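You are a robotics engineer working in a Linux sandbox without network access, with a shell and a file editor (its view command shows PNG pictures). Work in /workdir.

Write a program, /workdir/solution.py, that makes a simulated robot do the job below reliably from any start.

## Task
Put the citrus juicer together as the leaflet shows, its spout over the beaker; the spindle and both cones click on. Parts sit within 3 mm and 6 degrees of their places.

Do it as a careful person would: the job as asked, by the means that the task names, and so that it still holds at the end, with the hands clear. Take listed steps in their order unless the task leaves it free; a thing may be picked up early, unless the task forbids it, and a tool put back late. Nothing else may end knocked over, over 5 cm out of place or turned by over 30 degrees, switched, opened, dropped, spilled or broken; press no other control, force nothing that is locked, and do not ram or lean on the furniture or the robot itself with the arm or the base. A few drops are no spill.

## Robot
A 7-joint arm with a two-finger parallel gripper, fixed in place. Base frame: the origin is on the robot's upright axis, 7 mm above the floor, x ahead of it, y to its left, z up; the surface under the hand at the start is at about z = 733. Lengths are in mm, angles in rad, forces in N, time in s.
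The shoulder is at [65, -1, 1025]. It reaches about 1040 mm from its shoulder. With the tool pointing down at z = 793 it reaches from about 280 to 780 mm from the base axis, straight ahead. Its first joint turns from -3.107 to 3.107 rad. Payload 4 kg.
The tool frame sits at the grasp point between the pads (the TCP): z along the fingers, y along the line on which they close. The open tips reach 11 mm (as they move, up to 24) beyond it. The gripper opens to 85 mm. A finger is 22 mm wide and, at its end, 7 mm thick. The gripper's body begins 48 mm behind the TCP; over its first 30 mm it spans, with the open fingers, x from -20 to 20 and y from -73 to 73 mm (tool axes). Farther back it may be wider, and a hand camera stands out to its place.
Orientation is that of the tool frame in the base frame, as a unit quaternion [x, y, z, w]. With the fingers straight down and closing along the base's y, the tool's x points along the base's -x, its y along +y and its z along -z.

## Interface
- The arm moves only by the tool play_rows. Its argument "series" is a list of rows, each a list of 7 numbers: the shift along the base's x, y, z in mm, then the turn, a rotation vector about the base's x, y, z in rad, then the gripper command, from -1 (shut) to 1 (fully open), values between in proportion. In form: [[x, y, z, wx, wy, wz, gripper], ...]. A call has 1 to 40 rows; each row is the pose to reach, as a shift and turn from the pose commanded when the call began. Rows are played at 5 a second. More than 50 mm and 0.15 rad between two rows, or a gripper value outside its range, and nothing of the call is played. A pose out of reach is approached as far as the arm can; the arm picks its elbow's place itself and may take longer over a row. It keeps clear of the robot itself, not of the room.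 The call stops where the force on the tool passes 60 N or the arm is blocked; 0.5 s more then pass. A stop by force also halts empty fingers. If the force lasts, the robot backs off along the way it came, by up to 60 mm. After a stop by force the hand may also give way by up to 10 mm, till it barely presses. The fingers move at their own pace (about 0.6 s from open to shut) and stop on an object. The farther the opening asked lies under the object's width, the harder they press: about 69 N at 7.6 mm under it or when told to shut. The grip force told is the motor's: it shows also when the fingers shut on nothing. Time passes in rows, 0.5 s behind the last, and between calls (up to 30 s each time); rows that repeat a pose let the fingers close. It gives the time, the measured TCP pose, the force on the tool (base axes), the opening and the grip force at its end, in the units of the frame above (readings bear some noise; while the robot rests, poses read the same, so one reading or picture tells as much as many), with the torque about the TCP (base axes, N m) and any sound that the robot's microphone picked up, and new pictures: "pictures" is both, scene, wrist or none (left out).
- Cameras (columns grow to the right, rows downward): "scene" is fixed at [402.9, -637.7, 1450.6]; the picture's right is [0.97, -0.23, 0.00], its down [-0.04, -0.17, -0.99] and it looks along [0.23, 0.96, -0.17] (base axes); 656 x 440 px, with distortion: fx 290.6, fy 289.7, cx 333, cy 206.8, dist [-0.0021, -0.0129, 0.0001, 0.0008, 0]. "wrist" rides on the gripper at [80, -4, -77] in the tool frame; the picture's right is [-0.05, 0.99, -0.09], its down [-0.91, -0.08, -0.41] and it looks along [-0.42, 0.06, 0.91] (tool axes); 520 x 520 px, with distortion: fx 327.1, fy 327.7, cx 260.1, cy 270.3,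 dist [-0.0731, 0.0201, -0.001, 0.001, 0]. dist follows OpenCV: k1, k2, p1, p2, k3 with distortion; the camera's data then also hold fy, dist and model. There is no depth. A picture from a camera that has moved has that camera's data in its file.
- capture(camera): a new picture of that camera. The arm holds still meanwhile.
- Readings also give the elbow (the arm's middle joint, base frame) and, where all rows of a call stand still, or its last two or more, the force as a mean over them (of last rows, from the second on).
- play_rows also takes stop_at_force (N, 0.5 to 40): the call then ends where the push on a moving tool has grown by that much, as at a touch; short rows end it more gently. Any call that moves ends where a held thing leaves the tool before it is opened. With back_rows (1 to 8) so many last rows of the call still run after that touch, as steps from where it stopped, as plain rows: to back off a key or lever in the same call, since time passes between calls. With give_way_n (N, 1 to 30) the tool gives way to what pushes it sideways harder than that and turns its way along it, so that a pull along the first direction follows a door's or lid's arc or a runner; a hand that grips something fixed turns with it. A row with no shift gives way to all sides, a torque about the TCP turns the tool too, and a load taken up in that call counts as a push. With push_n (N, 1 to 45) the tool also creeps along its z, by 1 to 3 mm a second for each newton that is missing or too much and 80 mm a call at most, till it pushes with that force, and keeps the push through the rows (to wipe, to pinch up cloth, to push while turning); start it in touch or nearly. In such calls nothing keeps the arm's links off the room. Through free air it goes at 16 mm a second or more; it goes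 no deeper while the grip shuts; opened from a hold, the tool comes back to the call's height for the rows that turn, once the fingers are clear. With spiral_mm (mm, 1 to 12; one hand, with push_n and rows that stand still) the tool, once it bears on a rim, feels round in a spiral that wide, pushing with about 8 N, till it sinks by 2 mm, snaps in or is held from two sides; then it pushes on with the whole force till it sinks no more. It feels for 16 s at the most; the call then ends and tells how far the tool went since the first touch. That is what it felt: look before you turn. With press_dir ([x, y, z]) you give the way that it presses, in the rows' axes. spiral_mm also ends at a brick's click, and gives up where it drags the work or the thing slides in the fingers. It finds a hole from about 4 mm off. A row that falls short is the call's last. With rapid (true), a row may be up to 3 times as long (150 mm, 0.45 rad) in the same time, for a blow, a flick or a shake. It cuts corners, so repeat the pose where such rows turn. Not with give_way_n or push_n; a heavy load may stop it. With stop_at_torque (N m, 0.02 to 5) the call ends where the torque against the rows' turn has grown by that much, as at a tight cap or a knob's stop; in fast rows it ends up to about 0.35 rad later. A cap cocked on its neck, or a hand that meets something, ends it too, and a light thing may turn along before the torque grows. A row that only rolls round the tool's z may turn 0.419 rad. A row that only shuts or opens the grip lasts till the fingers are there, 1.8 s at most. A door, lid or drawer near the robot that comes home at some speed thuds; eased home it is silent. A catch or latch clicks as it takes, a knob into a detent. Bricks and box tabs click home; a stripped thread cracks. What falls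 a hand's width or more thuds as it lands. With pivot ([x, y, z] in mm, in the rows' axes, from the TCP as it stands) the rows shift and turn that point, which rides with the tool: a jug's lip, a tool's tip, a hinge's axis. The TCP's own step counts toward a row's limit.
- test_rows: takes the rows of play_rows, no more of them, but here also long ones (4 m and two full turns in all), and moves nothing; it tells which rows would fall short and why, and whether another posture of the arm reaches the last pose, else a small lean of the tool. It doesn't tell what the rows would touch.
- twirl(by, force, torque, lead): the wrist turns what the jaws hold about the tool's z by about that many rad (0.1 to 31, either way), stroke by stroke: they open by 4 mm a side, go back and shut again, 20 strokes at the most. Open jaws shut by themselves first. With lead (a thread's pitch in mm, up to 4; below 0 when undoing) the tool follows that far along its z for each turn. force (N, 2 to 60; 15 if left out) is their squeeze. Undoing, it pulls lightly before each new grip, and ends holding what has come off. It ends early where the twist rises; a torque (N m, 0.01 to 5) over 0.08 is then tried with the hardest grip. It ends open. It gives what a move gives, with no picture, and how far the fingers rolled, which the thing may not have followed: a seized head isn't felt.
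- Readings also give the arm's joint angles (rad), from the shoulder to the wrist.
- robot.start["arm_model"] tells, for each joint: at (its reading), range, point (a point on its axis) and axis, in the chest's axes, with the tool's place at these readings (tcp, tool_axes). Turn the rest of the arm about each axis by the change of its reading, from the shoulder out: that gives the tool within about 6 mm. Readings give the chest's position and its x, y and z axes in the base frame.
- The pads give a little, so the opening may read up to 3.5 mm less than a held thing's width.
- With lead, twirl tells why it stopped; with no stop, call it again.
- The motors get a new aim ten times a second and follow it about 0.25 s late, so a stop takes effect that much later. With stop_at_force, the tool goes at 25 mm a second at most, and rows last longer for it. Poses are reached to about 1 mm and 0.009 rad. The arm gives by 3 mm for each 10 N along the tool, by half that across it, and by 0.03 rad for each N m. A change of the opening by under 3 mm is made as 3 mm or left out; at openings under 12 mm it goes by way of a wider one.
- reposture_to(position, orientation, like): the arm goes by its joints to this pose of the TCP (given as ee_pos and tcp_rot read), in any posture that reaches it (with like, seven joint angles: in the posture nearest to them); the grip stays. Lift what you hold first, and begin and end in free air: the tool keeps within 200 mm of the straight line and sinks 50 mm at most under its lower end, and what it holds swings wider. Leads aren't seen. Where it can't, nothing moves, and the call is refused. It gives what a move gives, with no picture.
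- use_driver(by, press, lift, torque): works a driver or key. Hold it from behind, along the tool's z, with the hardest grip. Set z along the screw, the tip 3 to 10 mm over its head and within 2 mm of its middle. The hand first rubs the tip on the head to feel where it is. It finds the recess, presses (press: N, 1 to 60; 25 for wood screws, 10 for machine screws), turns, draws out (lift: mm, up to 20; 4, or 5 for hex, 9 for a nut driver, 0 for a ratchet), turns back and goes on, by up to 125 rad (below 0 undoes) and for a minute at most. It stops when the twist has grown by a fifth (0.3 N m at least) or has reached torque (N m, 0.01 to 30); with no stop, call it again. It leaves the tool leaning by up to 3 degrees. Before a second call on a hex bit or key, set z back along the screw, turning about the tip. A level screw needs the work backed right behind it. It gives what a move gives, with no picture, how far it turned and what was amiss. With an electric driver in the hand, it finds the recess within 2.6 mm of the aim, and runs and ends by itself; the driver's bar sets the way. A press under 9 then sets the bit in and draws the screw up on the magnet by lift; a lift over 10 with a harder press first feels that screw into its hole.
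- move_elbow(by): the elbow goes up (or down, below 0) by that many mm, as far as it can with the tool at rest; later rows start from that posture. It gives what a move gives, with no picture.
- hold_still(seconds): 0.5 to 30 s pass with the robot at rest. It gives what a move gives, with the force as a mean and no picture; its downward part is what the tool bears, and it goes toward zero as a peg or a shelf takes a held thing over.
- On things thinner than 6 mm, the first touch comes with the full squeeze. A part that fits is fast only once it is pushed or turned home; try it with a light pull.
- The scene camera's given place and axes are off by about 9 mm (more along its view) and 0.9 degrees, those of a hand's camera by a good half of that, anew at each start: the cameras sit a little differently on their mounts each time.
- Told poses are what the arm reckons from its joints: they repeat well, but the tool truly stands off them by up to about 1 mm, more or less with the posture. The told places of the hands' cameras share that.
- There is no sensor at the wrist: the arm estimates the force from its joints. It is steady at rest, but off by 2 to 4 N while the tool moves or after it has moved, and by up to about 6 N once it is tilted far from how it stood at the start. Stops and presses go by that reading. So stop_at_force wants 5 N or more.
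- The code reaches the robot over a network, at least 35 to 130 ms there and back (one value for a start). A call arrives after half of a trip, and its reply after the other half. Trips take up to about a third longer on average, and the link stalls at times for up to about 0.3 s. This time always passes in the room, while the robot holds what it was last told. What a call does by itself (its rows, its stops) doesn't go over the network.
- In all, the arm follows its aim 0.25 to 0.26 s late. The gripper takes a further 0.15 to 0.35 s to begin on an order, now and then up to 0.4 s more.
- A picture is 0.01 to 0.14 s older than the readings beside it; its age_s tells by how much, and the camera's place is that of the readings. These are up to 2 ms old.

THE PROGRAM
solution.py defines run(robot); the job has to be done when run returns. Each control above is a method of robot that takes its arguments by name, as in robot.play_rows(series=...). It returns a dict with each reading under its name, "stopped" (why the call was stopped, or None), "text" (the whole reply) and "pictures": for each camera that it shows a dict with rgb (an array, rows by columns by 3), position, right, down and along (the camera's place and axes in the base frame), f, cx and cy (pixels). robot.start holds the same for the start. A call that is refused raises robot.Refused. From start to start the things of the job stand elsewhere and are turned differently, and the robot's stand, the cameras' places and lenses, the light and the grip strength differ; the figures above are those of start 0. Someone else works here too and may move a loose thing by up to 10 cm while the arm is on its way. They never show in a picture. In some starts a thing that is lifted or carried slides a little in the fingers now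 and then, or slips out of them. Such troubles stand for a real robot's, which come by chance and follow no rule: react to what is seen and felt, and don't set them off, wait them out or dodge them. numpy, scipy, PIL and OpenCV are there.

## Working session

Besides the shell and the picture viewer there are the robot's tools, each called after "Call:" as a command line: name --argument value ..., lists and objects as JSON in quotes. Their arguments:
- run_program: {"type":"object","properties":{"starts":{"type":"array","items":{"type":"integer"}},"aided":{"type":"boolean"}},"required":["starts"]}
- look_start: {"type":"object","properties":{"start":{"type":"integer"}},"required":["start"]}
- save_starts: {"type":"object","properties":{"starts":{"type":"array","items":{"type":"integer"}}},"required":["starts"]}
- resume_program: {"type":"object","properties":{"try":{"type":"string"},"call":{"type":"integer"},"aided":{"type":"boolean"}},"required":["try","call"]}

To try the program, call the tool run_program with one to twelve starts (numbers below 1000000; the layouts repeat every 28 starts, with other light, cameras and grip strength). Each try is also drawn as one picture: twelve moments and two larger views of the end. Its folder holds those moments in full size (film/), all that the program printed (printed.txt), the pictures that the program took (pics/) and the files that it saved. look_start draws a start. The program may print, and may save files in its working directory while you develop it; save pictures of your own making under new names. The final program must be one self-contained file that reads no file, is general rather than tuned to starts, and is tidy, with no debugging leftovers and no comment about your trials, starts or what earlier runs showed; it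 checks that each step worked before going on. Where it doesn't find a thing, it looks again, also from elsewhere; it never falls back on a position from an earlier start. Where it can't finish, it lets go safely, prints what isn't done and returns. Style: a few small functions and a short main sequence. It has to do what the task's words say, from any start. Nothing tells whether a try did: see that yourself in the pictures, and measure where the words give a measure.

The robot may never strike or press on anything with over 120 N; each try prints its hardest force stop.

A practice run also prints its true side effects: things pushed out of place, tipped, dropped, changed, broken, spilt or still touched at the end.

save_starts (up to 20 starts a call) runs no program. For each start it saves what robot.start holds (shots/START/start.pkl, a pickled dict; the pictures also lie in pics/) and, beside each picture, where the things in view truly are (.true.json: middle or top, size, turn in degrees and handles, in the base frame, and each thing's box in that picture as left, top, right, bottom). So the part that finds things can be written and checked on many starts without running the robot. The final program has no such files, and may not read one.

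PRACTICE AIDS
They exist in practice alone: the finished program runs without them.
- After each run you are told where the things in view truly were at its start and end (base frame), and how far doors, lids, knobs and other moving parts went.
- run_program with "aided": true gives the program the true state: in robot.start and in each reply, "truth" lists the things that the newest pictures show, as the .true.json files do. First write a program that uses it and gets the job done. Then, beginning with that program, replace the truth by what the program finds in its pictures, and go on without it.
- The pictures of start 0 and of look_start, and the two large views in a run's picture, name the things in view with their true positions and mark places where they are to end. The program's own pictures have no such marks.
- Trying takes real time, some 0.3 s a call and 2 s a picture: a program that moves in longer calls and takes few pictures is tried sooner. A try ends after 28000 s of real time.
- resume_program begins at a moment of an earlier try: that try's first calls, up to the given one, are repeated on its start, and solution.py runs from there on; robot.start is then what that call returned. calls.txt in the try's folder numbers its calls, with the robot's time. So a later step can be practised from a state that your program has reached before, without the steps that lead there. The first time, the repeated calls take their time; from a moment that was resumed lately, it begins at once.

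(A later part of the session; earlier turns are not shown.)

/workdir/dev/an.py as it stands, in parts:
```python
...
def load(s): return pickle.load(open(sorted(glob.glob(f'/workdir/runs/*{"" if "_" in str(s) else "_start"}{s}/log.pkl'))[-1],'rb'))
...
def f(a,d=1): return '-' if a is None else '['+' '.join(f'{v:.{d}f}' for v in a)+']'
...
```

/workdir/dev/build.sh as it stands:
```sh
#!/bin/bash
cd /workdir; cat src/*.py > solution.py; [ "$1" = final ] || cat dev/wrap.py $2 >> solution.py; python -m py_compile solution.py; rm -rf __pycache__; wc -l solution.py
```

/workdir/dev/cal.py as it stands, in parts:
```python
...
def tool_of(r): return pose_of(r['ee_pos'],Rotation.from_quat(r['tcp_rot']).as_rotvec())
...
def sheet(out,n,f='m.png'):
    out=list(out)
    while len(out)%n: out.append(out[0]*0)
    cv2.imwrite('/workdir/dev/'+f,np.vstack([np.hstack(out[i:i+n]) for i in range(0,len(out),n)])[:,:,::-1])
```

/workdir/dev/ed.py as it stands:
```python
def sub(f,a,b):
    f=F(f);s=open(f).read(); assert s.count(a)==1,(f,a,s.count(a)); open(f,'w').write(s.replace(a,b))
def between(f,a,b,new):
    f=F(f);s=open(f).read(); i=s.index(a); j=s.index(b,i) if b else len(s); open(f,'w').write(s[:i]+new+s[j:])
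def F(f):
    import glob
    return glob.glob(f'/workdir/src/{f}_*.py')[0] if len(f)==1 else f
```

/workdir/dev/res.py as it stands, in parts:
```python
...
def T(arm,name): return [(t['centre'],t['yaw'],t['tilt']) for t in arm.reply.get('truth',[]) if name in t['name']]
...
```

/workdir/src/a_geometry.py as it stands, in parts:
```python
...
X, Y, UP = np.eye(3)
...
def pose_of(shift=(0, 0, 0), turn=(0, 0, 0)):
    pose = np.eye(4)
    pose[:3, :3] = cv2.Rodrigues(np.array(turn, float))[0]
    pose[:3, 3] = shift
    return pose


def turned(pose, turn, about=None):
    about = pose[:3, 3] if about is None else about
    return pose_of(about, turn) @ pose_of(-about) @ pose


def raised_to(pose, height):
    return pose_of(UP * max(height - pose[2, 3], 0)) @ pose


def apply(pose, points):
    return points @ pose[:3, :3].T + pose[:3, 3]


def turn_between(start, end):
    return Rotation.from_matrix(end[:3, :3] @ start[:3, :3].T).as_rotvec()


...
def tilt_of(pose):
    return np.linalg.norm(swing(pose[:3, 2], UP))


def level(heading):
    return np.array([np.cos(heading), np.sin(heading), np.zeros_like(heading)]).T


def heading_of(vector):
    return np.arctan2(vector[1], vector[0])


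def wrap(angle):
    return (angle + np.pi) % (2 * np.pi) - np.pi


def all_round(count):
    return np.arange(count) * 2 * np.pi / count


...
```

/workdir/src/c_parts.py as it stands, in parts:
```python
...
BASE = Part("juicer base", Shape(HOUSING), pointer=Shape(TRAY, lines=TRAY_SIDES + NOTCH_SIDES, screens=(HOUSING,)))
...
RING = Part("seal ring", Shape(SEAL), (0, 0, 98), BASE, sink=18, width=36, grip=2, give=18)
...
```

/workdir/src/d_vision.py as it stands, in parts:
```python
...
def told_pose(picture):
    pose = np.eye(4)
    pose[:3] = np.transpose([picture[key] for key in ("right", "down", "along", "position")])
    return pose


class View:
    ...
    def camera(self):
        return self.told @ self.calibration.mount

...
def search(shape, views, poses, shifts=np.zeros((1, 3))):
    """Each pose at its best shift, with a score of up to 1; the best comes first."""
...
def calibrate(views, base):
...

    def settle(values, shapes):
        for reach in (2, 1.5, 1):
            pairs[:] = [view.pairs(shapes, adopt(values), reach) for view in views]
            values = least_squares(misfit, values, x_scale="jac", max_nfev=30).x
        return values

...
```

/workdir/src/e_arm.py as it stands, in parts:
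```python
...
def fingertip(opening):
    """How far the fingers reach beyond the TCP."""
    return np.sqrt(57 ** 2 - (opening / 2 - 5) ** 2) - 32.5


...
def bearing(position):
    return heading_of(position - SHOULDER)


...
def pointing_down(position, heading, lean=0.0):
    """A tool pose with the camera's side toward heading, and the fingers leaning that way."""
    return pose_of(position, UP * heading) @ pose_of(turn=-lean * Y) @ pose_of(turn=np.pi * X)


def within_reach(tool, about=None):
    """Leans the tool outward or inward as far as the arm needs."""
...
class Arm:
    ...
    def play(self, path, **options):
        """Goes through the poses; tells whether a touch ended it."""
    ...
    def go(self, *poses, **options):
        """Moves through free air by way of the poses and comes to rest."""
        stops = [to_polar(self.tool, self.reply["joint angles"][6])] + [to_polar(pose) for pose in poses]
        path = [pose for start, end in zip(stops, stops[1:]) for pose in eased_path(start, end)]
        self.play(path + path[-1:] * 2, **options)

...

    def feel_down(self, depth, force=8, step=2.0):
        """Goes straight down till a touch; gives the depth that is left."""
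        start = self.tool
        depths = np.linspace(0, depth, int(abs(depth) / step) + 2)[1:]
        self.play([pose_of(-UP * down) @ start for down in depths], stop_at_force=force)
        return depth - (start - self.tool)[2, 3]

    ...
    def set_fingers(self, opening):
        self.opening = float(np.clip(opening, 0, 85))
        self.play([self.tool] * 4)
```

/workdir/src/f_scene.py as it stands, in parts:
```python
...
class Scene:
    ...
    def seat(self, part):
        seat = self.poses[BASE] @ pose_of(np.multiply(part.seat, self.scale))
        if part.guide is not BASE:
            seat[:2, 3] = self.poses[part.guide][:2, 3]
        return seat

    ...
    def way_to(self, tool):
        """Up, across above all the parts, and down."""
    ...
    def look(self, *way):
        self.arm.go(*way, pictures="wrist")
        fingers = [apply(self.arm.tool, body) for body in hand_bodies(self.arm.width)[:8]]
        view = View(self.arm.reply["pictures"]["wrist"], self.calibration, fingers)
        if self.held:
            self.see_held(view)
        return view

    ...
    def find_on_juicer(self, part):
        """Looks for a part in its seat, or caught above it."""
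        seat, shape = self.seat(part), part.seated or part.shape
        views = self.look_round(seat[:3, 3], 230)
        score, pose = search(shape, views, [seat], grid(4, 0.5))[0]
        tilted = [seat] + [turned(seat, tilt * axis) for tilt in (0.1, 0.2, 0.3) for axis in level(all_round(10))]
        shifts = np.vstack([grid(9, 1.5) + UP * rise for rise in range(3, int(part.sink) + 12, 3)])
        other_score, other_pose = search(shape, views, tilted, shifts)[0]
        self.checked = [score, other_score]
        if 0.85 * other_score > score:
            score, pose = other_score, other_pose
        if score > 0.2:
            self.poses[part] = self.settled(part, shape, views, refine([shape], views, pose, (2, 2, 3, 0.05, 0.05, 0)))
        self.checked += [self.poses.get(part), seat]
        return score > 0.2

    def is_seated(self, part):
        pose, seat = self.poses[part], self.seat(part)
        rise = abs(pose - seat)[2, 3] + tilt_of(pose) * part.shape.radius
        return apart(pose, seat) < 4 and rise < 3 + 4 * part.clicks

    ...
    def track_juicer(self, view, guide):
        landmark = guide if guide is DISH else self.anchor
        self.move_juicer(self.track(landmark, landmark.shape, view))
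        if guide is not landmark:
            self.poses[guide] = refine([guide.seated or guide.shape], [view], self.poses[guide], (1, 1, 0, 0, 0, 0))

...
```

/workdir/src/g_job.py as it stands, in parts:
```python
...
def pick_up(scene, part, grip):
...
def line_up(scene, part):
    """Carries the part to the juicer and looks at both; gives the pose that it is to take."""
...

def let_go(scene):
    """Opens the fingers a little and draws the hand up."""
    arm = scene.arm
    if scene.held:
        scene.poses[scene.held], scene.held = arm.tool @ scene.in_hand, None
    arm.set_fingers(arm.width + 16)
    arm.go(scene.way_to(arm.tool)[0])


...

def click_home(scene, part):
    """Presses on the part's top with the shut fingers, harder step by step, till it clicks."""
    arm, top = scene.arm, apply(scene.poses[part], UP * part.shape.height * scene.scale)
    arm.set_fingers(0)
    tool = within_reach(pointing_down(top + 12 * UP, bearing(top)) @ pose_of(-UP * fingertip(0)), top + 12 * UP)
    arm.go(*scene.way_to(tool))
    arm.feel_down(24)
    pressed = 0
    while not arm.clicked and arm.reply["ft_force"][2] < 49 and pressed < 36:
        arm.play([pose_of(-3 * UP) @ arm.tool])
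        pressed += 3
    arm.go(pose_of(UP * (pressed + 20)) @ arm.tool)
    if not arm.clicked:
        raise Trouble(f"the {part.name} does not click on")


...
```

```bash
cd /workdir/dev && cat > tl.py <<'E'
from an import *
L=load(sys.argv[1])
for i,r in list(enumerate(L))[int(sys.argv[2]):int(sys.argv[3])]:
    print(i,r['where'][1:2],f(r['ee_pos']),f(r['ft_force'],0),r['gripper_width'],r['gripper_force'],[(t['centre'],t['yaw'],t['tilt']) for t in r['truth'] if re.search(sys.argv[4],t['name'])] if r.get('pictures') else '',(r['stopped'] or '')[8:40])
E
python tl.py 016_start163 5 24 'base|ring'
```

```text
5 ['go'] [236.6 502.9 901.3] [-1 0 -2] 17.6 25.0 [([261.0, 511.0, 797.0], 6.0, 0), ([236.0, 502.0, 882.0], -168.0, 180)] 
6 ['go'] [258.7 548.4 883.4] [-0 1 -1] 17.6 24.7  
7 ['feel_down'] [258.4 548.7 879.2] [-0 -0 -1] 17.6 25.0  in row 11: the force on the tool
8 ['settle'] [257.3 548.2 879.0] [-0 -0 -1] 17.6 24.7  
9 ['settle'] [257.8 549.8 879.8] [1 1 -1] 17.6 25.3  
10 ['settle'] [258.2 548.6 880.2] [0 1 -1] 17.6 24.6  
11 ['settle'] [257.5 548.4 879.2] [-1 1 -0] 17.6 25.3  
12 ['settle'] [257.8 548.8 879.2] [-1 1 -0] 17.6 25.0  
13 ['set_fingers'] [257.8 548.8 879.2] [-0 1 -0] 55.6 0.0  
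14 ['go'] [257.8 548.8 879.3] [-0 1 -0] 55.6 0.1 [([261.0, 511.0, 797.0], 6.0, 0), ([261.0, 546.0, 853.0], -161.0, 142)] 
15 ['go'] [257.9 548.9 872.5] [0 0 0] 55.6 0.1  
16 ['set_fingers'] [259.4 548.4 873.4] [2 -0 1] 30.1 2.5  
17 ['feel_down'] [257.7 549.7 879.7] [-0 1 0] 28.8 0.1  in row 3: the held thing left th
18 ['set_fingers'] [259.2 548.0 881.2] [1 -3 2] 14.4 24.6  
19 ['go'] [303.4 363.3 769.4] [1 4 5] 13.1 24.1  
20 ['feel_down'] [303.6 363.8 764.3] [2 3 5] 12.1 25.2  
21 ['set_fingers'] [303.3 364.1 764.0] [0 -1 -1] 56.0 0.0  
22 ['go'] [303.2 364.1 763.9] [0 -1 -1] 56.0 0.1 [([274.0, 510.0, 797.0], 15.0, 0), ([292.0, 332.0, 750.0], 117.0, 175)] 
23 ['go'] [290.4 328.1 782.9] [1 -1 1] 50.0 0.1 [([274.0, 510.0, 797.0], 15.0, 0), ([279.0, 299.0, 769.0], 117.0, 176)] 
```

```bash
cd /workdir/dev && cat > b1.py <<'E'
def body(scene,arm,robot):
    part=RING;home=scene.poses[RING].copy();grip=np.linalg.inv(home)@arm.tool;S=scene.scale
    def fingers(w):
        with suppress(Trouble): arm.set_fingers(w)
    def truth():
        with suppress(Trouble): arm.go(arm.tool,pictures='wrist')
        return T(arm,'ring')[0]
    for strat in STRATS:
        for off in OFFS:
            try:
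                pick_up(scene,part,grip);seat=line_up(scene,part);tool=seat@np.linalg.inv(scene.in_hand)@pose_of((*off,0));z0=tool[2,3]
                tool=pose_of(UP*(18*S+1.5))@tool;arm.go(*scene.way_to(tool));arm.settle(tool);e=(np.linalg.inv(tool)@arm.tool)[:2,3]+off
                fingers(36*S-strat);log=[f'{arm.width}/{arm.reply["gripper_force"]:.0f}']
                for _ in range(4*(strat>0)):
                    if arm.tool[2,3]-z0<2: break
                    with suppress(Trouble): arm.feel_down(arm.tool[2,3]-z0+3,force=12,step=1.5)
                    log.append(f'z{arm.tool[2,3]-z0:.0f} {arm.width}/{arm.reply["gripper_force"]:.0f}')
                fingers(56)
                c,_,t=truth();t=min(t,180-t);print(strat,f'({e[0]:.1f},{e[1]:.1f}): z{c[2]-seat[2,3]-5:.0f} tilt{t}',np.round(apply(np.linalg.inv(arm.tool),np.array(c))[:2]),*log)
                scene.held=None
                for _ in range(4):
                    d=np.array(c)-seat[:3,3];q=tool.copy();q[:2,3]=c[:2] if np.linalg.norm(d[:2])>8 else seat[:2,3]
                    if t>10: q=turned(q,UP*wrap(2*(heading_of(d)-heading_of(tool[:,0])))/2)
                    q[2,3]=c[2]-4+fingertip(30);arm.go(pose_of(UP*25)@arm.tool,pose_of(UP*25)@q,q);fingers(36*S-8)
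                    with suppress(Trouble): arm.play([raised_to(q,z0+19*S)]*2)
                    fingers(0)
                    if arm.width>14: break
                    fingers(56);c,_,t=truth();t=min(t,180-t);print('miss',t)
                arm.go(*scene.way_to(pose_of(UP*12)@home@grip));arm.feel_down(12);fingers(56)
                c,_,t=truth();scene.poses[RING]=pose_of((np.array(c)-home[:3,3])*(1,1,0))@home
            except Trouble as t: print(t);return
STRATS=(5,3,8);OFFS=[(0,0),(.7,0),(-.7,0),(0,.7),(0,-.7),(-1.4,0),(0,-1.4)]
E
python res.py 013_start163 100 b1.py
```

```text
1039 solution.py
```

Call:
resume_program --try "013_start163" --call 100 --aided true

```text
start 163: the program ran to its end; ended at 493 s after 66 calls; force stops 0; side effects: none; picture: runs/017_start163/film.png
truly, at the start (base frame, mm): juicer base middle [261.0, 511.0, 797.0], turned 6.0 degrees; drip dish middle [252.0, 662.0, 747.0], turned -114.0 degrees; juice beaker middle [346.0, 691.0, 772.0], turned -94.0 degrees; seal ring middle [297.0, 374.0, 744.0], turned -153.0 degrees; spouted juice bowl middle [67.0, 576.0, 768.0], turned -16.0 degrees; pulp strainer middle [83.0, 382.0, 752.0], turned 85.0 degrees; pulp paddle middle [440.0, 461.0, 746.0], turned -100.0 degrees; dust cover middle [581.0, 610.0, 782.0], turned 135.0 degrees; drive spindle middle [363.0, 364.0, 784.0], turned 92.0 degrees; small lime cone middle [435.0, 628.0, 760.0], turned -115.0 degrees; large orange cone middle [588.0, 470.0, 767.0], turned -111.0 degrees; spindle block middle [363.0, 364.0, 753.0], turned 23.0 degrees; pizza box inner wall middle [-186.0, 423.0, 741.0], turned to 0.0 degrees (shut 90.0, open 0.0); pizza box wall top middle [-213.0, 420.0, 741.0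], turned to -0.0 degrees (shut 90.0, open 0.0); pizza box front wall middle [-240.0, 416.0, 741.0], turned to -0.0 degrees (shut 90.0, open 0.0); pizza box left front ear middle [-225.0, 307.0, 741.0], turned to -0.0 degrees (shut 90.0, open 0.0)
truly, at the end (base frame, mm): juicer base middle [260.0, 515.0, 797.0], turned -1.0 degrees; drip dish middle [258.0, 454.0, 754.0], turned 21.0 degrees; juice beaker middle [257.0, 455.0, 783.0], turned -98.0 degrees; seal ring middle [221.0, 564.0, 847.0], turned -114.0 degrees; spouted juice bowl middle [67.0, 576.0, 768.0], turned -16.0 degrees; pulp strainer middle [83.0, 382.0, 752.0], turned 85.0 degrees; pulp paddle middle [440.0, 461.0, 746.0], turned -100.0 degrees; dust cover middle [581.0, 610.0, 782.0], turned 135.0 degrees; drive spindle middle [363.0, 364.0, 784.0], turned 92.0 degrees; small lime cone middle [435.0, 628.0, 760.0], turned -115.0 degrees; large orange cone middle [588.0, 470.0, 767.0], turned -111.0 degrees; spindle block middle [363.0, 364.0, 753.0], turned 23.0 degrees; juicer leaflet middle [234.0, 855.0, 872.0], turned 10.0 degrees
truly, parts that move: pizza box inner wall turns from 90 (shut) to 0 (open) degrees: 0 at the start, 0 to 0 on the way, 0 at the end; pizza box wall top turns from 90 (shut) to 0 (open) degrees: -0 at the start, -0 to -0 on the way, -0 at the end; pizza box front wall turns from 90 (shut) to 0 (open) degrees: -0 at the start, -0 to -0 on the way, -0 at the end; pizza box left front ear turns from 90 (shut) to 0 (open) degrees: -0 at the start, -0 to -0 on the way, -0 at the end
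5 (-0.1,0.1): z12 tilt27 [-2. -0.] 31.1/0 z1 34.0/9
5 (0.5,-0.1): z0 tilt0 [-1. -0.] 34.0/7 z2 34.0/8
5 (-0.1,-0.6): z0 tilt0 [-0.  0.] 30.4/0 z9 30.4/0 z9 30.4/0 z9 30.4/0 z9 30.4/0
stopped in row 5: the held thing left the tool; the commanded pose is now the measured one
calls 67 real 146 cpu 1
```

```bash
cd /workdir/dev && python tl.py 017_start163 9 20 'base|ring'; echo; python tl.py 017_start163 28 39 'base|ring'; echo; python tl.py 017_start163 50 67 'base|ring'
```

```text
9 ['settle'] [258.9 548.7 880.1] [-1 2 0] 17.6 24.7  
10 ['settle'] [256.8 549.2 881.7] [1 1 -0] 17.6 24.6  
11 ['settle'] [258.2 548.4 879.9] [-0 0 -0] 17.6 24.2  
12 ['settle'] [257.7 548.6 880.4] [-1 1 -0] 17.6 24.9  
13 ['set_fingers'] [257.7 548.6 880.4] [-1 1 -1] 31.1 0.5  
14 ['feel_down'] [258.2 548.9 862.4] [2 0 8] 34.0 8.7  
15 ['set_fingers'] [258.2 548.9 862.5] [1 1 1] 56.3 0.0  
16 ['go'] [258.2 548.9 862.5] [1 1 1] 56.3 0.1 [([261.0, 511.0, 797.0], 6.0, 0), ([257.0, 547.0, 854.0], -154.0, 153)] 
17 ['go'] [257.6 548.1 869.6] [0 -1 -1] 56.3 0.1  
18 ['set_fingers'] [258.1 547.8 869.8] [-0 -0 -1] 36.4 24.3  
19 ['body'] [257.9 548.4 879.6] [1 -1 -1] 27.2 4.7  in row 2: the held thing left th

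28 ['set_fingers'] [301.4 360.2 764.7] [0 1 2] 16.7 24.7  
29 ['go'] [237.9 502.6 902.7] [0 1 -1] 16.7 24.5 [([261.0, 512.0, 797.0], 6.0, 0), ([238.0, 502.0, 885.0], -150.0, 180)] 
30 ['go'] [257.6 549.1 878.8] [0 -0 0] 16.7 24.4  
31 ['set_fingers'] [257.8 549.0 878.7] [1 0 -1] 34.0 7.3  
32 ['feel_down'] [258.5 549.9 861.5] [1 -1 8] 34.0 8.2  
33 ['set_fingers'] [258.5 549.8 861.5] [0 1 0] 55.6 0.1  
34 ['go'] [258.5 549.8 861.5] [0 1 0] 55.6 0.1 [([261.0, 512.0, 797.0], 6.0, 0), ([258.0, 549.0, 842.0], -150.0, 180)] 
35 ['go'] [257.3 547.9 856.7] [2 1 1] 56.0 0.2  
36 ['set_fingers'] [257.3 548.6 860.0] [-1 2 4] 34.0 17.6  
37 ['body'] [257.5 547.9 876.0] [-0 1 1] 30.8 9.1  
38 ['set_fingers'] [257.7 547.3 875.1] [-2 2 -1] 30.1 23.4  

50 ['settle'] [260.8 552.4 880.3] [0 0 0] 17.3 21.4  
51 ['settle'] [260.4 553.5 880.5] [-1 0 -1] 17.3 20.8  
52 ['settle'] [259.8 552.3 880.4] [-0 1 -0] 17.3 20.9  
53 ['settle'] [260.9 551.9 879.7] [0 2 0] 17.3 21.3  
54 ['settle'] [260.2 553.4 880.3] [0 1 0] 17.3 21.6  
55 ['set_fingers'] [260.2 553.4 880.2] [-0 2 -2] 30.4 0.0  
56 ['feel_down'] [260.4 553.0 870.1] [0 -2 0] 30.4 0.1  in row 13: the force on the tool
57 ['feel_down'] [260.2 553.0 870.0] [0 -1 1] 30.4 0.3  in row 7: the force on the tool 
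58 ['feel_down'] [260.1 553.1 870.0] [0 -1 1] 30.4 0.1  in row 7: the force on the tool 
59 ['feel_down'] [260.0 553.0 870.0] [-0 1 1] 30.4 0.1  in row 7: the force on the tool 
60 ['set_fingers'] [260.2 553.2 869.0] [0 -0 0] 56.3 0.1  
61 ['go'] [260.2 553.1 868.8] [0 -0 0] 56.3 0.1 [([260.0, 516.0, 797.0], -1.0, 0), ([261.0, 553.0, 842.0], -149.0, 180)] 
62 ['go'] [261.4 552.5 862.3] [0 0 -1] 56.3 0.1  
63 ['set_fingers'] [261.4 552.5 862.5] [0 1 -1] 34.4 17.5  
64 ['body'] [260.8 553.7 879.7] [0 0 -0] 30.1 7.8  
65 ['set_fingers'] [260.8 553.8 879.7] [-0 1 -0] 30.1 23.2  
66 ['go'] [269.6 530.3 918.1] [0 0 -0] 0.0 17.6  in row 5: the held thing left th
```

```bash
cd /workdir/dev && python - <<'E'
from an import *
for s in ('013_start148','011_start136'):
    L=load(s);cmd=tool_of(L[0]);E=[]
    for i,r in enumerate(L[1:],1):
        if r['stopped'] or r['call']!='play_rows': cmd=tool_of(r);E.append(None);continue
        row=np.array(r['kw']['series'][-1]);cmd=pose_of(row[:3])@turned(cmd,row[3:6])
        E.append((np.linalg.norm(row[:3]),(tool_of(r)-cmd)[:3,3],np.degrees(turn_between(cmd,tool_of(r)))))
    e=np.array([x[1] for x in E if x]);print(s,'mean',f(e.mean(0),2),'std',f(e.std(0),2),'rot',f(np.std([x[2] for x in E if x],axis=0),2))
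    for lo,hi in((0,.01),(.01,2),(2,30),(30,999)):
        P=np.array([(a[1],b[1]) for a,b in zip(E,E[1:]) if a and b and lo<=b[0]<hi])
        if len(P)>2: print(lo,hi,len(P),'std diff',f((P[:,1]-P[:,0]).std(0),2),'corr',f([np.corrcoef(P[:,0,k],P[:,1,k])[0,1] for k in range(3)],2))
L=load('017_start163');cmd=tool_of(L[6])
for r in L[6:13]+L[48:55]: print(f(r['kw']['series'][-1][:3]),f(np.degrees(r['kw']['series'][-1][3:6]),2),f(r['ee_pos']),f(r['joint angles'],3))
E
```

```text
013_start148 mean [0.02 -0.04 0.95] std [0.53 0.43 4.06] rot [0.31 0.28 0.18]
0 0.01 30 std diff [0.18 0.17 0.33] corr [0.81 0.91 0.66]
0.01 2 11 std diff [0.42 0.21 0.36] corr [0.41 0.85 0.36]
2 30 53 std diff [0.45 0.42 1.43] corr [0.86 0.66 0.99]
30 999 177 std diff [0.45 0.42 2.93] corr [0.37 0.47 0.11]
011_start136 mean [-0.04 -0.09 1.95] std [0.41 0.48 6.02] rot [0.35 0.27 0.18]
0 0.01 18 std diff [0.19 0.12 0.30] corr [0.84 0.91 0.68]
0.01 2 30 std diff [0.39 0.43 0.43] corr [0.48 0.39 0.60]
2 30 34 std diff [0.24 0.36 1.34] corr [0.83 0.85 0.99]
30 999 119 std diff [0.44 0.48 4.25] corr [0.41 0.16 -0.00]
[20.5 46.5 -21.4] [0.35 -0.48 0.12] [257.5 549.3 880.9] [1.223 0.782 -0.010 1.227 0.019 1.124 -0.091]
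[0.2 -0.6 -0.3] [0.16 0.09 -0.29] [258.1 548.3 881.1] [1.223 0.778 -0.009 1.230 0.017 1.122 -0.098]
[-0.4 0.4 -0.5] [0.09 0.19 0.22] [256.9 548.8 880.0] [1.222 0.780 -0.012 1.232 0.017 1.119 -0.091]
[0.8 -0.1 0.6] [-0.03 -0.03 -0.29] [258.9 548.7 880.1] [1.220 0.780 -0.010 1.232 0.016 1.119 -0.094]
[-1.2 -0.0 0.5] [-0.04 -0.03 0.22] [256.8 549.2 881.7] [1.222 0.778 -0.012 1.229 0.017 1.122 -0.091]
[0.9 -0.5 -1.1] [-0.13 -0.09 -0.29] [258.2 548.4 879.9] [1.220 0.780 -0.010 1.232 0.016 1.119 -0.096]
[-0.5 0.3 0.7] [-0.13 -0.09 0.22] [257.7 548.6 880.4] [1.222 0.780 -0.010 1.230 0.019 1.122 -0.094]
[24.0 50.6 -22.0] [0.17 -0.86 -0.13] [260.0 552.4 880.2] [1.192 0.794 -0.072 1.206 0.072 1.138 -0.127]
[0.5 0.2 0.1] [0.50 0.04 -0.13] [260.8 552.4 880.4] [1.192 0.787 -0.072 1.222 0.073 1.117 -0.129]
[-0.3 0.2 -0.1] [-0.14 0.18 -0.13] [260.8 552.4 880.3] [1.192 0.787 -0.072 1.222 0.073 1.117 -0.127]
[-0.3 0.2 0.0] [-0.14 0.18 -0.13] [260.4 553.5 880.5] [1.189 0.794 -0.073 1.208 0.066 1.129 -0.133]
[0.1 -0.9 -0.2] [-0.05 -0.17 0.38] [259.8 552.3 880.4] [1.187 0.791 -0.075 1.215 0.068 1.126 -0.124]
[0.7 0.3 -0.1] [-0.05 -0.17 -0.13] [260.9 551.9 879.7] [1.192 0.791 -0.072 1.216 0.073 1.126 -0.129]
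[-0.4 0.7 0.6] [0.12 0.21 -0.03] [260.2 553.4 880.3] [1.194 0.794 -0.072 1.210 0.073 1.129 -0.131]
```

```bash
cd /workdir/dev && cat > b1.py <<'E'
def body(scene,arm,robot):
    part=RING;home=scene.poses[RING].copy();grip=np.linalg.inv(home)@arm.tool;S=scene.scale
    def fingers(w):
        with suppress(Trouble): arm.set_fingers(w)
    def truth():
        with suppress(Trouble): arm.go(arm.tool,pictures='wrist')
        c,y,t=T(arm,'ring')[0];return np.array(c),y,min(t,180-t)
    for strat in STRATS:
        for off in OFFS:
            try:
                pick_up(scene,part,grip);seat=line_up(scene,part);tool=seat@np.linalg.inv(scene.in_hand)@pose_of((*off,0));z0=tool[2,3]
                tool=pose_of(UP*(18*S))@tool;arm.go(*scene.way_to(tool)[:2])
                for n,tol in enumerate(np.linspace(.3,.8,8)):
                    arm.go(pose_of(UP*3)@tool);arm.feel_down(10,step=1)
                    v=scene.look(arm.tool);scene.track_juicer(v,BASE);eye=v.camera()[:3,3];top=apply(scene.seat(RING),UP*23*S);p=apply(arm.tool@scene.in_hand,UP*5*S)
                    miss=eye+(p-eye)*(top-eye)[2]/(p-eye)[2]-top;e=miss@arm.tool[:3,:3];miss-=arm.tool[:3,:2]@off
                    if np.linalg.norm(miss)<tol: break
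                    tool=pose_of(-miss)@arm.tool
                seat=scene.seat(RING);log=[]
                for w in strat: fingers(36*S*w);log.append(f'{arm.width}/{arm.reply["gripper_force"]:.0f}')
                c,y,t=truth();log.append(f'[z{c[2]-seat[2,3]-5:.0f} t{t}]')
                with suppress(Trouble): arm.feel_down(7,force=10,step=1.5)
                c,y,t=truth();log.append(f'z{arm.tool[2,3]-z0:.0f} {arm.width}/{arm.reply["gripper_force"]:.0f}')
                print(n,f'({e[0]:.1f},{e[1]:.1f}): z{c[2]-seat[2,3]-5:.0f} tilt{t} yaw{y:.0f}',np.round(apply(np.linalg.inv(arm.tool),c)[:2]),*log)
                scene.held=None
                for k in range(4):
                    if k or arm.reply["gripper_force"]<3:
                        fingers(56);c,_,t=truth();d=c-seat[:3,3];q=tool.copy();q[:2,3]=c[:2] if np.linalg.norm(d[:2])>8 else seat[:2,3]
                        if t>10: q=turned(q,UP*wrap(2*(heading_of(d)-heading_of(tool[:,0])))/2)
                        q[2,3]=c[2]-3+fingertip(30);arm.go(pose_of(UP*25)@arm.tool,pose_of(UP*25)@q,q);fingers(36*S-8)
                    with suppress(Trouble): arm.play([pose_of(UP*(seat[2,3]+32-c[2]))@arm.tool]*2)
                    fingers(0)
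                    if arm.width>14: break
                    print('miss',t)
                arm.go(*scene.way_to(pose_of(UP*16)@home@grip));arm.feel_down(16);fingers(56)
                c,_,t=truth();scene.poses[RING]=pose_of((c-home[:3,3])*(1,1,0))@home
            except Trouble as t: print(t);return
STRATS=[(.65,.78,.9)];OFFS=[(0,0),(0,0),(.7,0),(-.7,0),(0,.7),(0,-.7),(1.3,0),(-1.3,0),(0,1.3),(0,-1.3)]
E
python res.py 013_start163 100 b1.py
```

```text
1045 solution.py
```

Call:
resume_program --try "013_start163" --call 100 --aided true

```text
start 163: the program ran to its end; ended at 442 s after 41 calls; force stops 1, the hardest at 72 N; side effects: juicer base is still touched; picture: runs/018_start163/film.png
truly, at the start (base frame, mm): juicer base middle [261.0, 511.0, 797.0], turned 6.0 degrees; drip dish middle [252.0, 662.0, 747.0], turned -114.0 degrees; juice beaker middle [346.0, 691.0, 772.0], turned -94.0 degrees; seal ring middle [297.0, 374.0, 744.0], turned -153.0 degrees; spouted juice bowl middle [67.0, 576.0, 768.0], turned -16.0 degrees; pulp strainer middle [83.0, 382.0, 752.0], turned 85.0 degrees; pulp paddle middle [440.0, 461.0, 746.0], turned -100.0 degrees; dust cover middle [581.0, 610.0, 782.0], turned 135.0 degrees; drive spindle middle [363.0, 364.0, 784.0], turned 92.0 degrees; small lime cone middle [435.0, 628.0, 760.0], turned -115.0 degrees; large orange cone middle [588.0, 470.0, 767.0], turned -111.0 degrees; spindle block middle [363.0, 364.0, 753.0], turned 23.0 degrees; pizza box inner wall middle [-186.0, 423.0, 741.0], turned to 0.0 degrees (shut 90.0, open 0.0); pizza box wall top middle [-213.0, 420.0, 741.0], turned to -0.0 degrees (shut 90.0, open 0.0); pizza box front wall middle [-240.0, 416.0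, 741.0], turned to -0.0 degrees (shut 90.0, open 0.0); pizza box left front ear middle [-225.0, 307.0, 741.0], turned to -0.0 degrees (shut 90.0, open 0.0)
truly, at the end (base frame, mm): juicer base middle [261.0, 512.0, 797.0], turned 6.0 degrees; drip dish middle [267.0, 451.0, 754.0], turned 28.0 degrees; juice beaker middle [267.0, 454.0, 783.0], turned -89.0 degrees; seal ring middle [267.0, 542.0, 852.0], turned 124.0 degrees; spouted juice bowl middle [67.0, 576.0, 768.0], turned -16.0 degrees; pulp strainer middle [83.0, 382.0, 752.0], turned 85.0 degrees; dust cover middle [581.0, 610.0, 782.0], turned 135.0 degrees; drive spindle middle [363.0, 364.0, 784.0], turned 92.0 degrees; small lime cone middle [435.0, 628.0, 760.0], turned -115.0 degrees; spindle block middle [363.0, 364.0, 753.0], turned 23.0 degrees; juicer leaflet middle [234.0, 855.0, 872.0], turned 10.0 degrees
truly, parts that move: pizza box inner wall turns from 90 (shut) to 0 (open) degrees: 0 at the start, 0 to 0 on the way, 0 at the end; pizza box wall top turns from 90 (shut) to 0 (open) degrees: -0 at the start, -0 to -0 on the way, -0 at the end; pizza box front wall turns from 90 (shut) to 0 (open) degrees: -0 at the start, -0 to -0 on the way, -0 at the end; pizza box left front ear turns from 90 (shut) to 0 (open) degrees: -0 at the start, -0 to -0 on the way, -0 at the end
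0 (0.1,-0.2): z10 tilt3 yaw-166 [-1. -0.] 23.2/3 28.4/1 33.1/2 [z16 t4] z11 36.0/9
miss 3
miss 0
miss 29
miss 41
stopped in row 22: the force on the tool passed its limit at 72 N (the readings are from after the stop); the commanded pose is now the measured one
calls 42 real 67 cpu 1
```

```bash
cd /workdir/dev && python tl.py 018_start163 8 30 'ring'; python - <<'E'
from an import *
L=load('018_start163')
sheet([cv2.putText(cv2.resize(r['pictures']['wrist']['rgb'][250:410,170:330],(300,300),interpolation=cv2.INTER_CUBIC),str(i),(5,20),0,.6,(255,255,0)) for i,r in enumerate(L) if r['pictures'] and 7<i<20],4)
E
```

```text
8 ['feel_down'] [258.1 549.1 879.0] [0 1 0] 17.6 25.0  in row 9: the force on the tool 
9 ['go'] [258.1 549.2 878.9] [0 1 0] 17.6 24.6 [([258.0, 548.0, 860.0], -168.0, 179)] 
10 ['set_fingers'] [258.1 549.2 879.2] [0 1 0] 23.2 3.2  
11 ['set_fingers'] [258.1 549.2 879.2] [0 1 -0] 28.4 1.2  
12 ['set_fingers'] [258.3 549.0 879.2] [1 0 -0] 33.1 1.6  
13 ['go'] [258.1 549.1 879.2] [1 0 -0] 33.7 2.1 [([258.0, 548.0, 858.0], -166.0, 176)] 
14 ['feel_down'] [257.8 549.1 871.8] [0 2 -1] 35.6 5.8  
15 ['go'] [257.8 549.1 871.9] [0 1 -1] 36.0 8.9 [([257.0, 548.0, 852.0], -166.0, 177)] 
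16 ['body'] [257.9 549.1 888.6] [1 -0 0] 31.7 0.0  in row 2: the held thing left th
17 ['set_fingers'] [257.9 549.1 888.7] [1 -0 0] 0.0 20.2  
18 ['set_fingers'] [257.9 549.1 888.6] [1 -0 0] 56.0 0.1  
19 ['go'] [257.9 549.1 888.6] [1 -0 0] 56.0 0.1 [([258.0, 549.0, 842.0], -173.0, 180)] 
20 ['go'] [258.0 548.1 862.6] [-0 1 1] 56.0 0.1  
21 ['set_fingers'] [258.2 548.0 862.8] [-1 0 -1] 35.6 23.9  
22 ['body'] [258.3 548.6 889.7] [-1 0 -0] 27.2 0.0  in row 2: the held thing left th
23 ['set_fingers'] [258.3 548.6 889.9] [2 0 1] 0.0 20.5  
24 ['set_fingers'] [258.3 548.5 890.2] [0 1 -0] 56.0 0.1  
25 ['go'] [258.3 548.5 890.1] [0 1 -0] 56.0 0.0 [([260.0, 550.0, 853.0], -178.0, 151)] 
26 ['go'] [258.3 547.8 873.4] [-0 1 -1] 56.0 0.1  
27 ['set_fingers'] [258.4 547.8 873.6] [-0 1 -1] 35.6 22.2  
28 ['body'] [258.2 548.2 888.7] [0 0 -1] 26.5 0.9  
29 ['set_fingers'] [258.0 548.6 888.5] [-1 0 -2] 0.0 17.5  in row 1: the held thing left th
```

View /workdir/dev/m.png

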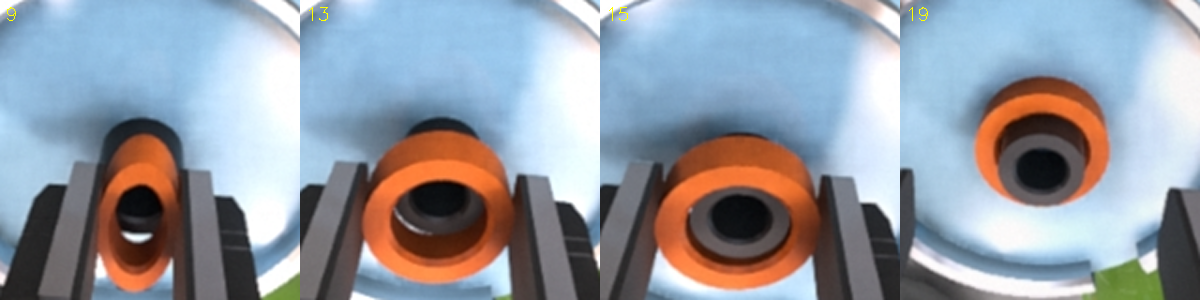

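```bash
cd /workdir/dev && python - <<'E'
from ed import *
between('e','    def settle(','    def feel_down','')
sub('g','def let_go(scene):','''def slip_ring_on(scene):
    """Rests the squashed ring on its boss, centres it by sight, and lets it widen till it goes on."""
    arm, middle = scene.arm, UP * RING.shape.height / 2 * scene.scale
    rise = UP * RING.sink * scene.scale
    for tolerance in np.linspace(0.3, 0.8, 8):
        arm.feel_down(16, step=1)
        view = scene.look(arm.tool)
        scene.track_juicer(view, BASE)
        eye, aim = view.camera()[:3, 3], apply(scene.seat(RING), rise + middle)
        sight = apply(arm.tool @ scene.in_hand, middle) - eye
        miss = eye + sight * (aim - eye)[2] / sight[2] - aim
        if np.linalg.norm(miss) < tolerance:
            break
        arm.go(pose_of(2 * UP) @ arm.tool, pose_of(3 * UP - miss) @ arm.tool)
    else:
        arm.feel_down(16, step=1)
    for share in (0.65, 0.78, 0.9):
        arm.set_fingers(share * RING.width * scene.scale)
    with suppress(Trouble):
        arm.feel_down(rise[2] - 3, force=10, step=1.5)


def stroke_ring_level(scene):
    """Strokes outward over the high side of a ring that has tipped on its boss."""
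    arm, pose = scene.arm, scene.poses[RING]
    outward = level(heading_of(-pose[:3, 2]))
    touch_with_tips(scene, max(scene.body(RING), key=lambda point: point[2]) - 3 * outward)
    drop = arm.tool[2, 3] - fingertip(0) - scene.seat(RING)[2, 3] - (RING.sink + 8) * scene.scale
    arm.play([pose_of(share * (14 * outward - np.clip(drop, 2, 5) * UP)) @ arm.tool for share in np.linspace(0.1, 1, 10)])
    arm.go(scene.way_to(arm.tool)[0])


def let_go(scene):''')
between('g','def click_home','    pressed = 0','''def touch_with_tips(scene, point):
    arm, above = scene.arm, point + 12 * UP
    arm.set_fingers(0)
    arm.go(*scene.way_to(within_reach(pointing_down(above, bearing(above)) @ pose_of(-UP * fingertip(0)), above)))
    arm.feel_down(24, step=1.5)


def click_home(scene, part):
    """Presses on the part's top with the shut fingers, harder step by step, till it clicks."""
    arm = scene.arm
    touch_with_tips(scene, apply(scene.poses[part], UP * part.shape.height * scene.scale))
''')
sub('f','''        tilted = [seat] + [turned(seat, tilt * axis) for tilt in (0.1, 0.2, 0.3) for axis in level(all_round(10))]
''','''        tilts = np.array([1, 2, 3]) * (0.22 if part is RING else 0.1)
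        tilted = [seat] + [turned(seat, tilt * axis) for tilt in tilts for axis in level(all_round(12))]
''')
E
cat > b2.py <<'E'
def body(scene,arm,robot):
    scene.held=None;scene.poses[RING]=scene.seat(RING);let_go(scene)
    for _ in range(4):
        arm.opening=85;ok=scene.find_on_juicer(RING);p=scene.poses[RING]
        print(ok,np.round(scene.checked[:2],2),apply(p,5*UP).round(1),round(np.degrees(tilt_of(p))),scene.is_seated(RING),T(arm,'ring'),T(arm,'base'))
        if scene.is_seated(RING) or not ok: break
        stroke_ring_level(scene)
E
python res.py 016_start163 14 b2.py
```

```text
Traceback (most recent call last):
  File "/workdir/dev/res.py", line 8, in <module>
    st['camera']=np.linalg.inv(tool_of(L[0]))@told_pose(L[0]['pictures']['wrist']);st['opening']=([r['kw']['series'][-1][-1] for r in L[1:int(sys.argv[2])+1] if 'series' in r['kw']][-1]+1)*42.5
                                                        ~~~~~~~~~~~~~~~~^^^^^^^^^
KeyError: 'wrist'
```

Call:
resume_program --try "016_start163" --call 114 --aided true

```text
start 163: the program ran to its end; ended at 386 s after 1 calls; force stops 0; side effects: none; picture: runs/019_start163/film.png
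truly, at the start (base frame, mm): juicer base middle [261.0, 511.0, 797.0], turned 6.0 degrees; drip dish middle [252.0, 662.0, 747.0], turned -114.0 degrees; juice beaker middle [346.0, 691.0, 772.0], turned -94.0 degrees; seal ring middle [297.0, 374.0, 744.0], turned -153.0 degrees; spouted juice bowl middle [67.0, 576.0, 768.0], turned -16.0 degrees; pulp strainer middle [83.0, 382.0, 752.0], turned 85.0 degrees; pulp paddle middle [440.0, 461.0, 746.0], turned -100.0 degrees; dust cover middle [581.0, 610.0, 782.0], turned 135.0 degrees; drive spindle middle [363.0, 364.0, 784.0], turned 92.0 degrees; small lime cone middle [435.0, 628.0, 760.0], turned -115.0 degrees; large orange cone middle [588.0, 470.0, 767.0], turned -111.0 degrees; spindle block middle [363.0, 364.0, 753.0], turned 23.0 degrees; pizza box inner wall middle [-186.0, 423.0, 741.0], turned to 0.0 degrees (shut 90.0, open 0.0); pizza box wall top middle [-213.0, 420.0, 741.0], turned to -0.0 degrees (shut 90.0, open 0.0); pizza box front wall middle [-240.0, 416.0, 741.0], turned to -0.0 degrees (shut 90.0, open 0.0); pizza box left front ear middle [-225.0, 307.0, 741.0], turned to -0.0 degrees (shut 90.0, open 0.0)
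truly, at the end (base frame, mm): juicer base middle [261.0, 511.0, 797.0], turned 6.0 degrees; drip dish middle [267.0, 451.0, 754.0], turned 28.0 degrees; juice beaker middle [266.0, 454.0, 783.0], turned -89.0 degrees; seal ring middle [261.0, 546.0, 853.0], turned -160.0 degrees; spouted juice bowl middle [67.0, 576.0, 768.0], turned -16.0 degrees; pulp strainer middle [83.0, 382.0, 752.0], turned 85.0 degrees; pulp paddle middle [440.0, 461.0, 746.0], turned -100.0 degrees; dust cover middle [581.0, 610.0, 782.0], turned 135.0 degrees; drive spindle middle [363.0, 364.0, 784.0], turned 92.0 degrees; small lime cone middle [435.0, 628.0, 760.0], turned -115.0 degrees; spindle block middle [363.0, 364.0, 753.0], turned 23.0 degrees; juicer leaflet middle [234.0, 855.0, 872.0], turned 10.0 degrees
truly, parts that move: pizza box inner wall turns from 90 (shut) to 0 (open) degrees: 0 at the start, 0 to 0 on the way, 0 at the end; pizza box wall top turns from 90 (shut) to 0 (open) degrees: -0 at the start, -0 to -0 on the way, -0 at the end; pizza box front wall turns from 90 (shut) to 0 (open) degrees: -0 at the start, -0 to -0 on the way, -0 at the end; pizza box left front ear turns from 90 (shut) to 0 (open) degrees: -0 at the start, -0 to -0 on the way, -0 at the end
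the seal ring is not where it was
calls 2 real 1 cpu 0
```

```bash
cd /workdir/dev && python - <<'E'
from ed import *
sub('res.py',"st['camera']=np.linalg.inv(tool_of(L[0]))@told_pose(L[0]['pictures']['wrist'])","r0=[r for r in L if r.get('pictures')][0];st['camera']=np.linalg.inv(tool_of(r0))@told_pose(r0['pictures']['wrist'])")
E
cat > b2.py <<'E'
def body(scene,arm,robot):
    S=scene.scale
    for k,off in enumerate([(1.5,0),None,(-1.5,0),None,(0,1.5),None,(1,-1),None,(-2,-2),None,None]):
        scene.held=None;scene.poses[RING]=scene.seat(RING);let_go(scene)
        for _ in range(4):
            arm.opening=85;ok=scene.find_on_juicer(RING);p=scene.poses[RING]
            print(k,ok,np.round(scene.checked[:2],2),apply(p,5*UP).round(1),round(np.degrees(tilt_of(p))),scene.is_seated(RING),T(arm,'ring'),T(arm,'base')[0][:2])
            if scene.is_seated(RING) or not ok: break
            stroke_ring_level(scene)
        if not scene.is_seated(RING): return
        arm.opening=54;t=pointing_down(p[:3,3]+UP*(2+fingertip(18)),bearing(p[:3,3]));arm.go(*scene.way_to(t));arm.set_fingers(0);ih=np.linalg.inv(arm.tool)@p;w=[arm.width]
        for _ in range(3):
            with suppress(Trouble): arm.play([pose_of(UP*26)@t]*2)
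            w.append(arm.width)
        if arm.width<10: print('lost',w);continue
        scene.held,scene.in_hand,scene.taken_at=RING,ih,t
        if off:
            arm.go(arm.tool@pose_of((*off,0)));arm.feel_down(16);arm.set_fingers(50)
        else: slip_ring_on(scene)
E
python res.py 016_start163 14 b2.py
```

```text
1057 solution.py
```

Call:
resume_program --try "016_start163" --call 114 --aided true

```text
start 163: the program ran to its end; ended at 467 s after 34 calls; force stops 0; side effects: none; picture: runs/020_start163/film.png
truly, at the start (base frame, mm): juicer base middle [261.0, 511.0, 797.0], turned 6.0 degrees; drip dish middle [252.0, 662.0, 747.0], turned -114.0 degrees; juice beaker middle [346.0, 691.0, 772.0], turned -94.0 degrees; seal ring middle [297.0, 374.0, 744.0], turned -153.0 degrees; spouted juice bowl middle [67.0, 576.0, 768.0], turned -16.0 degrees; pulp strainer middle [83.0, 382.0, 752.0], turned 85.0 degrees; pulp paddle middle [440.0, 461.0, 746.0], turned -100.0 degrees; dust cover middle [581.0, 610.0, 782.0], turned 135.0 degrees; drive spindle middle [363.0, 364.0, 784.0], turned 92.0 degrees; small lime cone middle [435.0, 628.0, 760.0], turned -115.0 degrees; large orange cone middle [588.0, 470.0, 767.0], turned -111.0 degrees; spindle block middle [363.0, 364.0, 753.0], turned 23.0 degrees; pizza box inner wall middle [-186.0, 423.0, 741.0], turned to 0.0 degrees (shut 90.0, open 0.0); pizza box wall top middle [-213.0, 420.0, 741.0], turned to -0.0 degrees (shut 90.0, open 0.0); pizza box front wall middle [-240.0, 416.0, 741.0], turned to -0.0 degrees (shut 90.0, open 0.0); pizza box left front ear middle [-225.0, 307.0, 741.0], turned to -0.0 degrees (shut 90.0, open 0.0)
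truly, at the end (base frame, mm): juicer base middle [261.0, 511.0, 797.0], turned 6.0 degrees; drip dish middle [267.0, 451.0, 754.0], turned 28.0 degrees; juice beaker middle [266.0, 454.0, 783.0], turned -89.0 degrees; seal ring middle [261.0, 546.0, 853.0], turned -164.0 degrees; spouted juice bowl middle [67.0, 576.0, 768.0], turned -16.0 degrees; pulp strainer middle [83.0, 382.0, 752.0], turned 85.0 degrees; pulp paddle middle [440.0, 461.0, 746.0], turned -100.0 degrees; dust cover middle [581.0, 610.0, 782.0], turned 135.0 degrees; drive spindle middle [363.0, 364.0, 784.0], turned 92.0 degrees; small lime cone middle [435.0, 628.0, 760.0], turned -115.0 degrees; spindle block middle [363.0, 364.0, 753.0], turned 23.0 degrees; juicer leaflet middle [234.0, 855.0, 872.0], turned 10.0 degrees
truly, parts that move: pizza box inner wall turns from 90 (shut) to 0 (open) degrees: 0 at the start, 0 to 0 on the way, 0 at the end; pizza box wall top turns from 90 (shut) to 0 (open) degrees: -0 at the start, -0 to -0 on the way, -0 at the end; pizza box front wall turns from 90 (shut) to 0 (open) degrees: -0 at the start, -0 to -0 on the way, -0 at the end; pizza box left front ear turns from 90 (shut) to 0 (open) degrees: -0 at the start, -0 to -0 on the way, -0 at the end
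0 True [0.58 0.73] [260.6 546.1 851.8] 37 False [([261.0, 546.0, 853.0], -160.0, 143)] ([261.0, 511.0, 797.0], 6.0)
0 True [0.59 0.73] [260.5 546.1 851.7] 37 False [([261.0, 546.0, 853.0], -160.0, 144)] ([261.0, 511.0, 797.0], 6.0)
0 True [0.49 0.68] [260.6 544.1 852.5] 44 False [([260.0, 544.0, 853.0], -165.0, 135)] ([261.0, 511.0, 797.0], 6.0)
0 True [0.55 0.77] [261.7 545.4 853.7] 26 False [([261.0, 545.0, 855.0], -166.0, 153)] ([261.0, 511.0, 797.0], 6.0)
calls 35 real 56 cpu 4
```

```bash
cd /workdir/dev && python tl.py 020_start163 6 35 'ring' | grep -v "\[(\[" | grep -v set_fing; python - <<'E'
from an import *
L=load('020_start163')
for i,r in enumerate(L):
    if r['where'][1:2]==['stroke_ring_level']:
        P=r['state']['poses']['seal ring'];b=apply(P,RING.shape.hull);print(i,f(b[b[:,2].argmax()]),f(r['kw']['series'][-1][:3]))
E
```

```text
7 ['go'] [253.3 551.9 902.5] [-0 2 -0] 0.0 16.6  
8 ['feel_down'] [253.3 552.1 891.0] [0 1 -1] 0.0 16.5  in row 13: the force on the tool
9 ['stroke_ring_level'] [241.8 559.6 887.4] [0 0 3] 0.0 17.2  
10 ['go'] [242.0 559.3 930.6] [0 1 -1] 0.0 17.0  
15 ['go'] [254.2 551.8 902.4] [0 1 -1] 0.0 17.3  
16 ['feel_down'] [254.0 551.8 890.5] [-0 0 1] 0.0 17.9  in row 14: the force on the tool
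17 ['stroke_ring_level'] [242.1 559.8 887.6] [-0 0 1] 0.0 17.9  
18 ['go'] [242.7 559.7 930.4] [-0 -1 0] 0.0 17.6  
23 ['go'] [257.4 550.5 904.8] [1 -0 -1] 0.0 19.8  
24 ['feel_down'] [257.1 550.5 892.5] [1 1 1] 0.0 19.5  in row 15: the force on the tool
25 ['stroke_ring_level'] [250.9 562.0 888.5] [-1 1 2] 0.0 20.3  
26 ['go'] [250.3 562.4 932.4] [0 2 -1] 0.0 19.6  
31 ['go'] [253.5 552.0 902.1] [-0 0 2] 0.0 20.6  
32 ['feel_down'] [252.8 553.0 888.5] [-2 0 0] 0.0 20.5  in row 14: the force on the tool
33 ['stroke_ring_level'] [241.3 560.5 887.2] [-1 0 1] 0.0 20.3  
34 ['go'] [241.3 560.4 929.9] [-0 0 0] 0.0 19.9  
9 [251.8 553.4 866.5] [-11.5 8.0 -4.3]
17 [251.6 553.6 866.3] [-11.5 7.9 -3.8]
25 [256.3 552.9 868.3] [-7.0 12.1 -5.0]
33 [250.8 554.3 865.9] [-11.3 8.2 -2.0]
```

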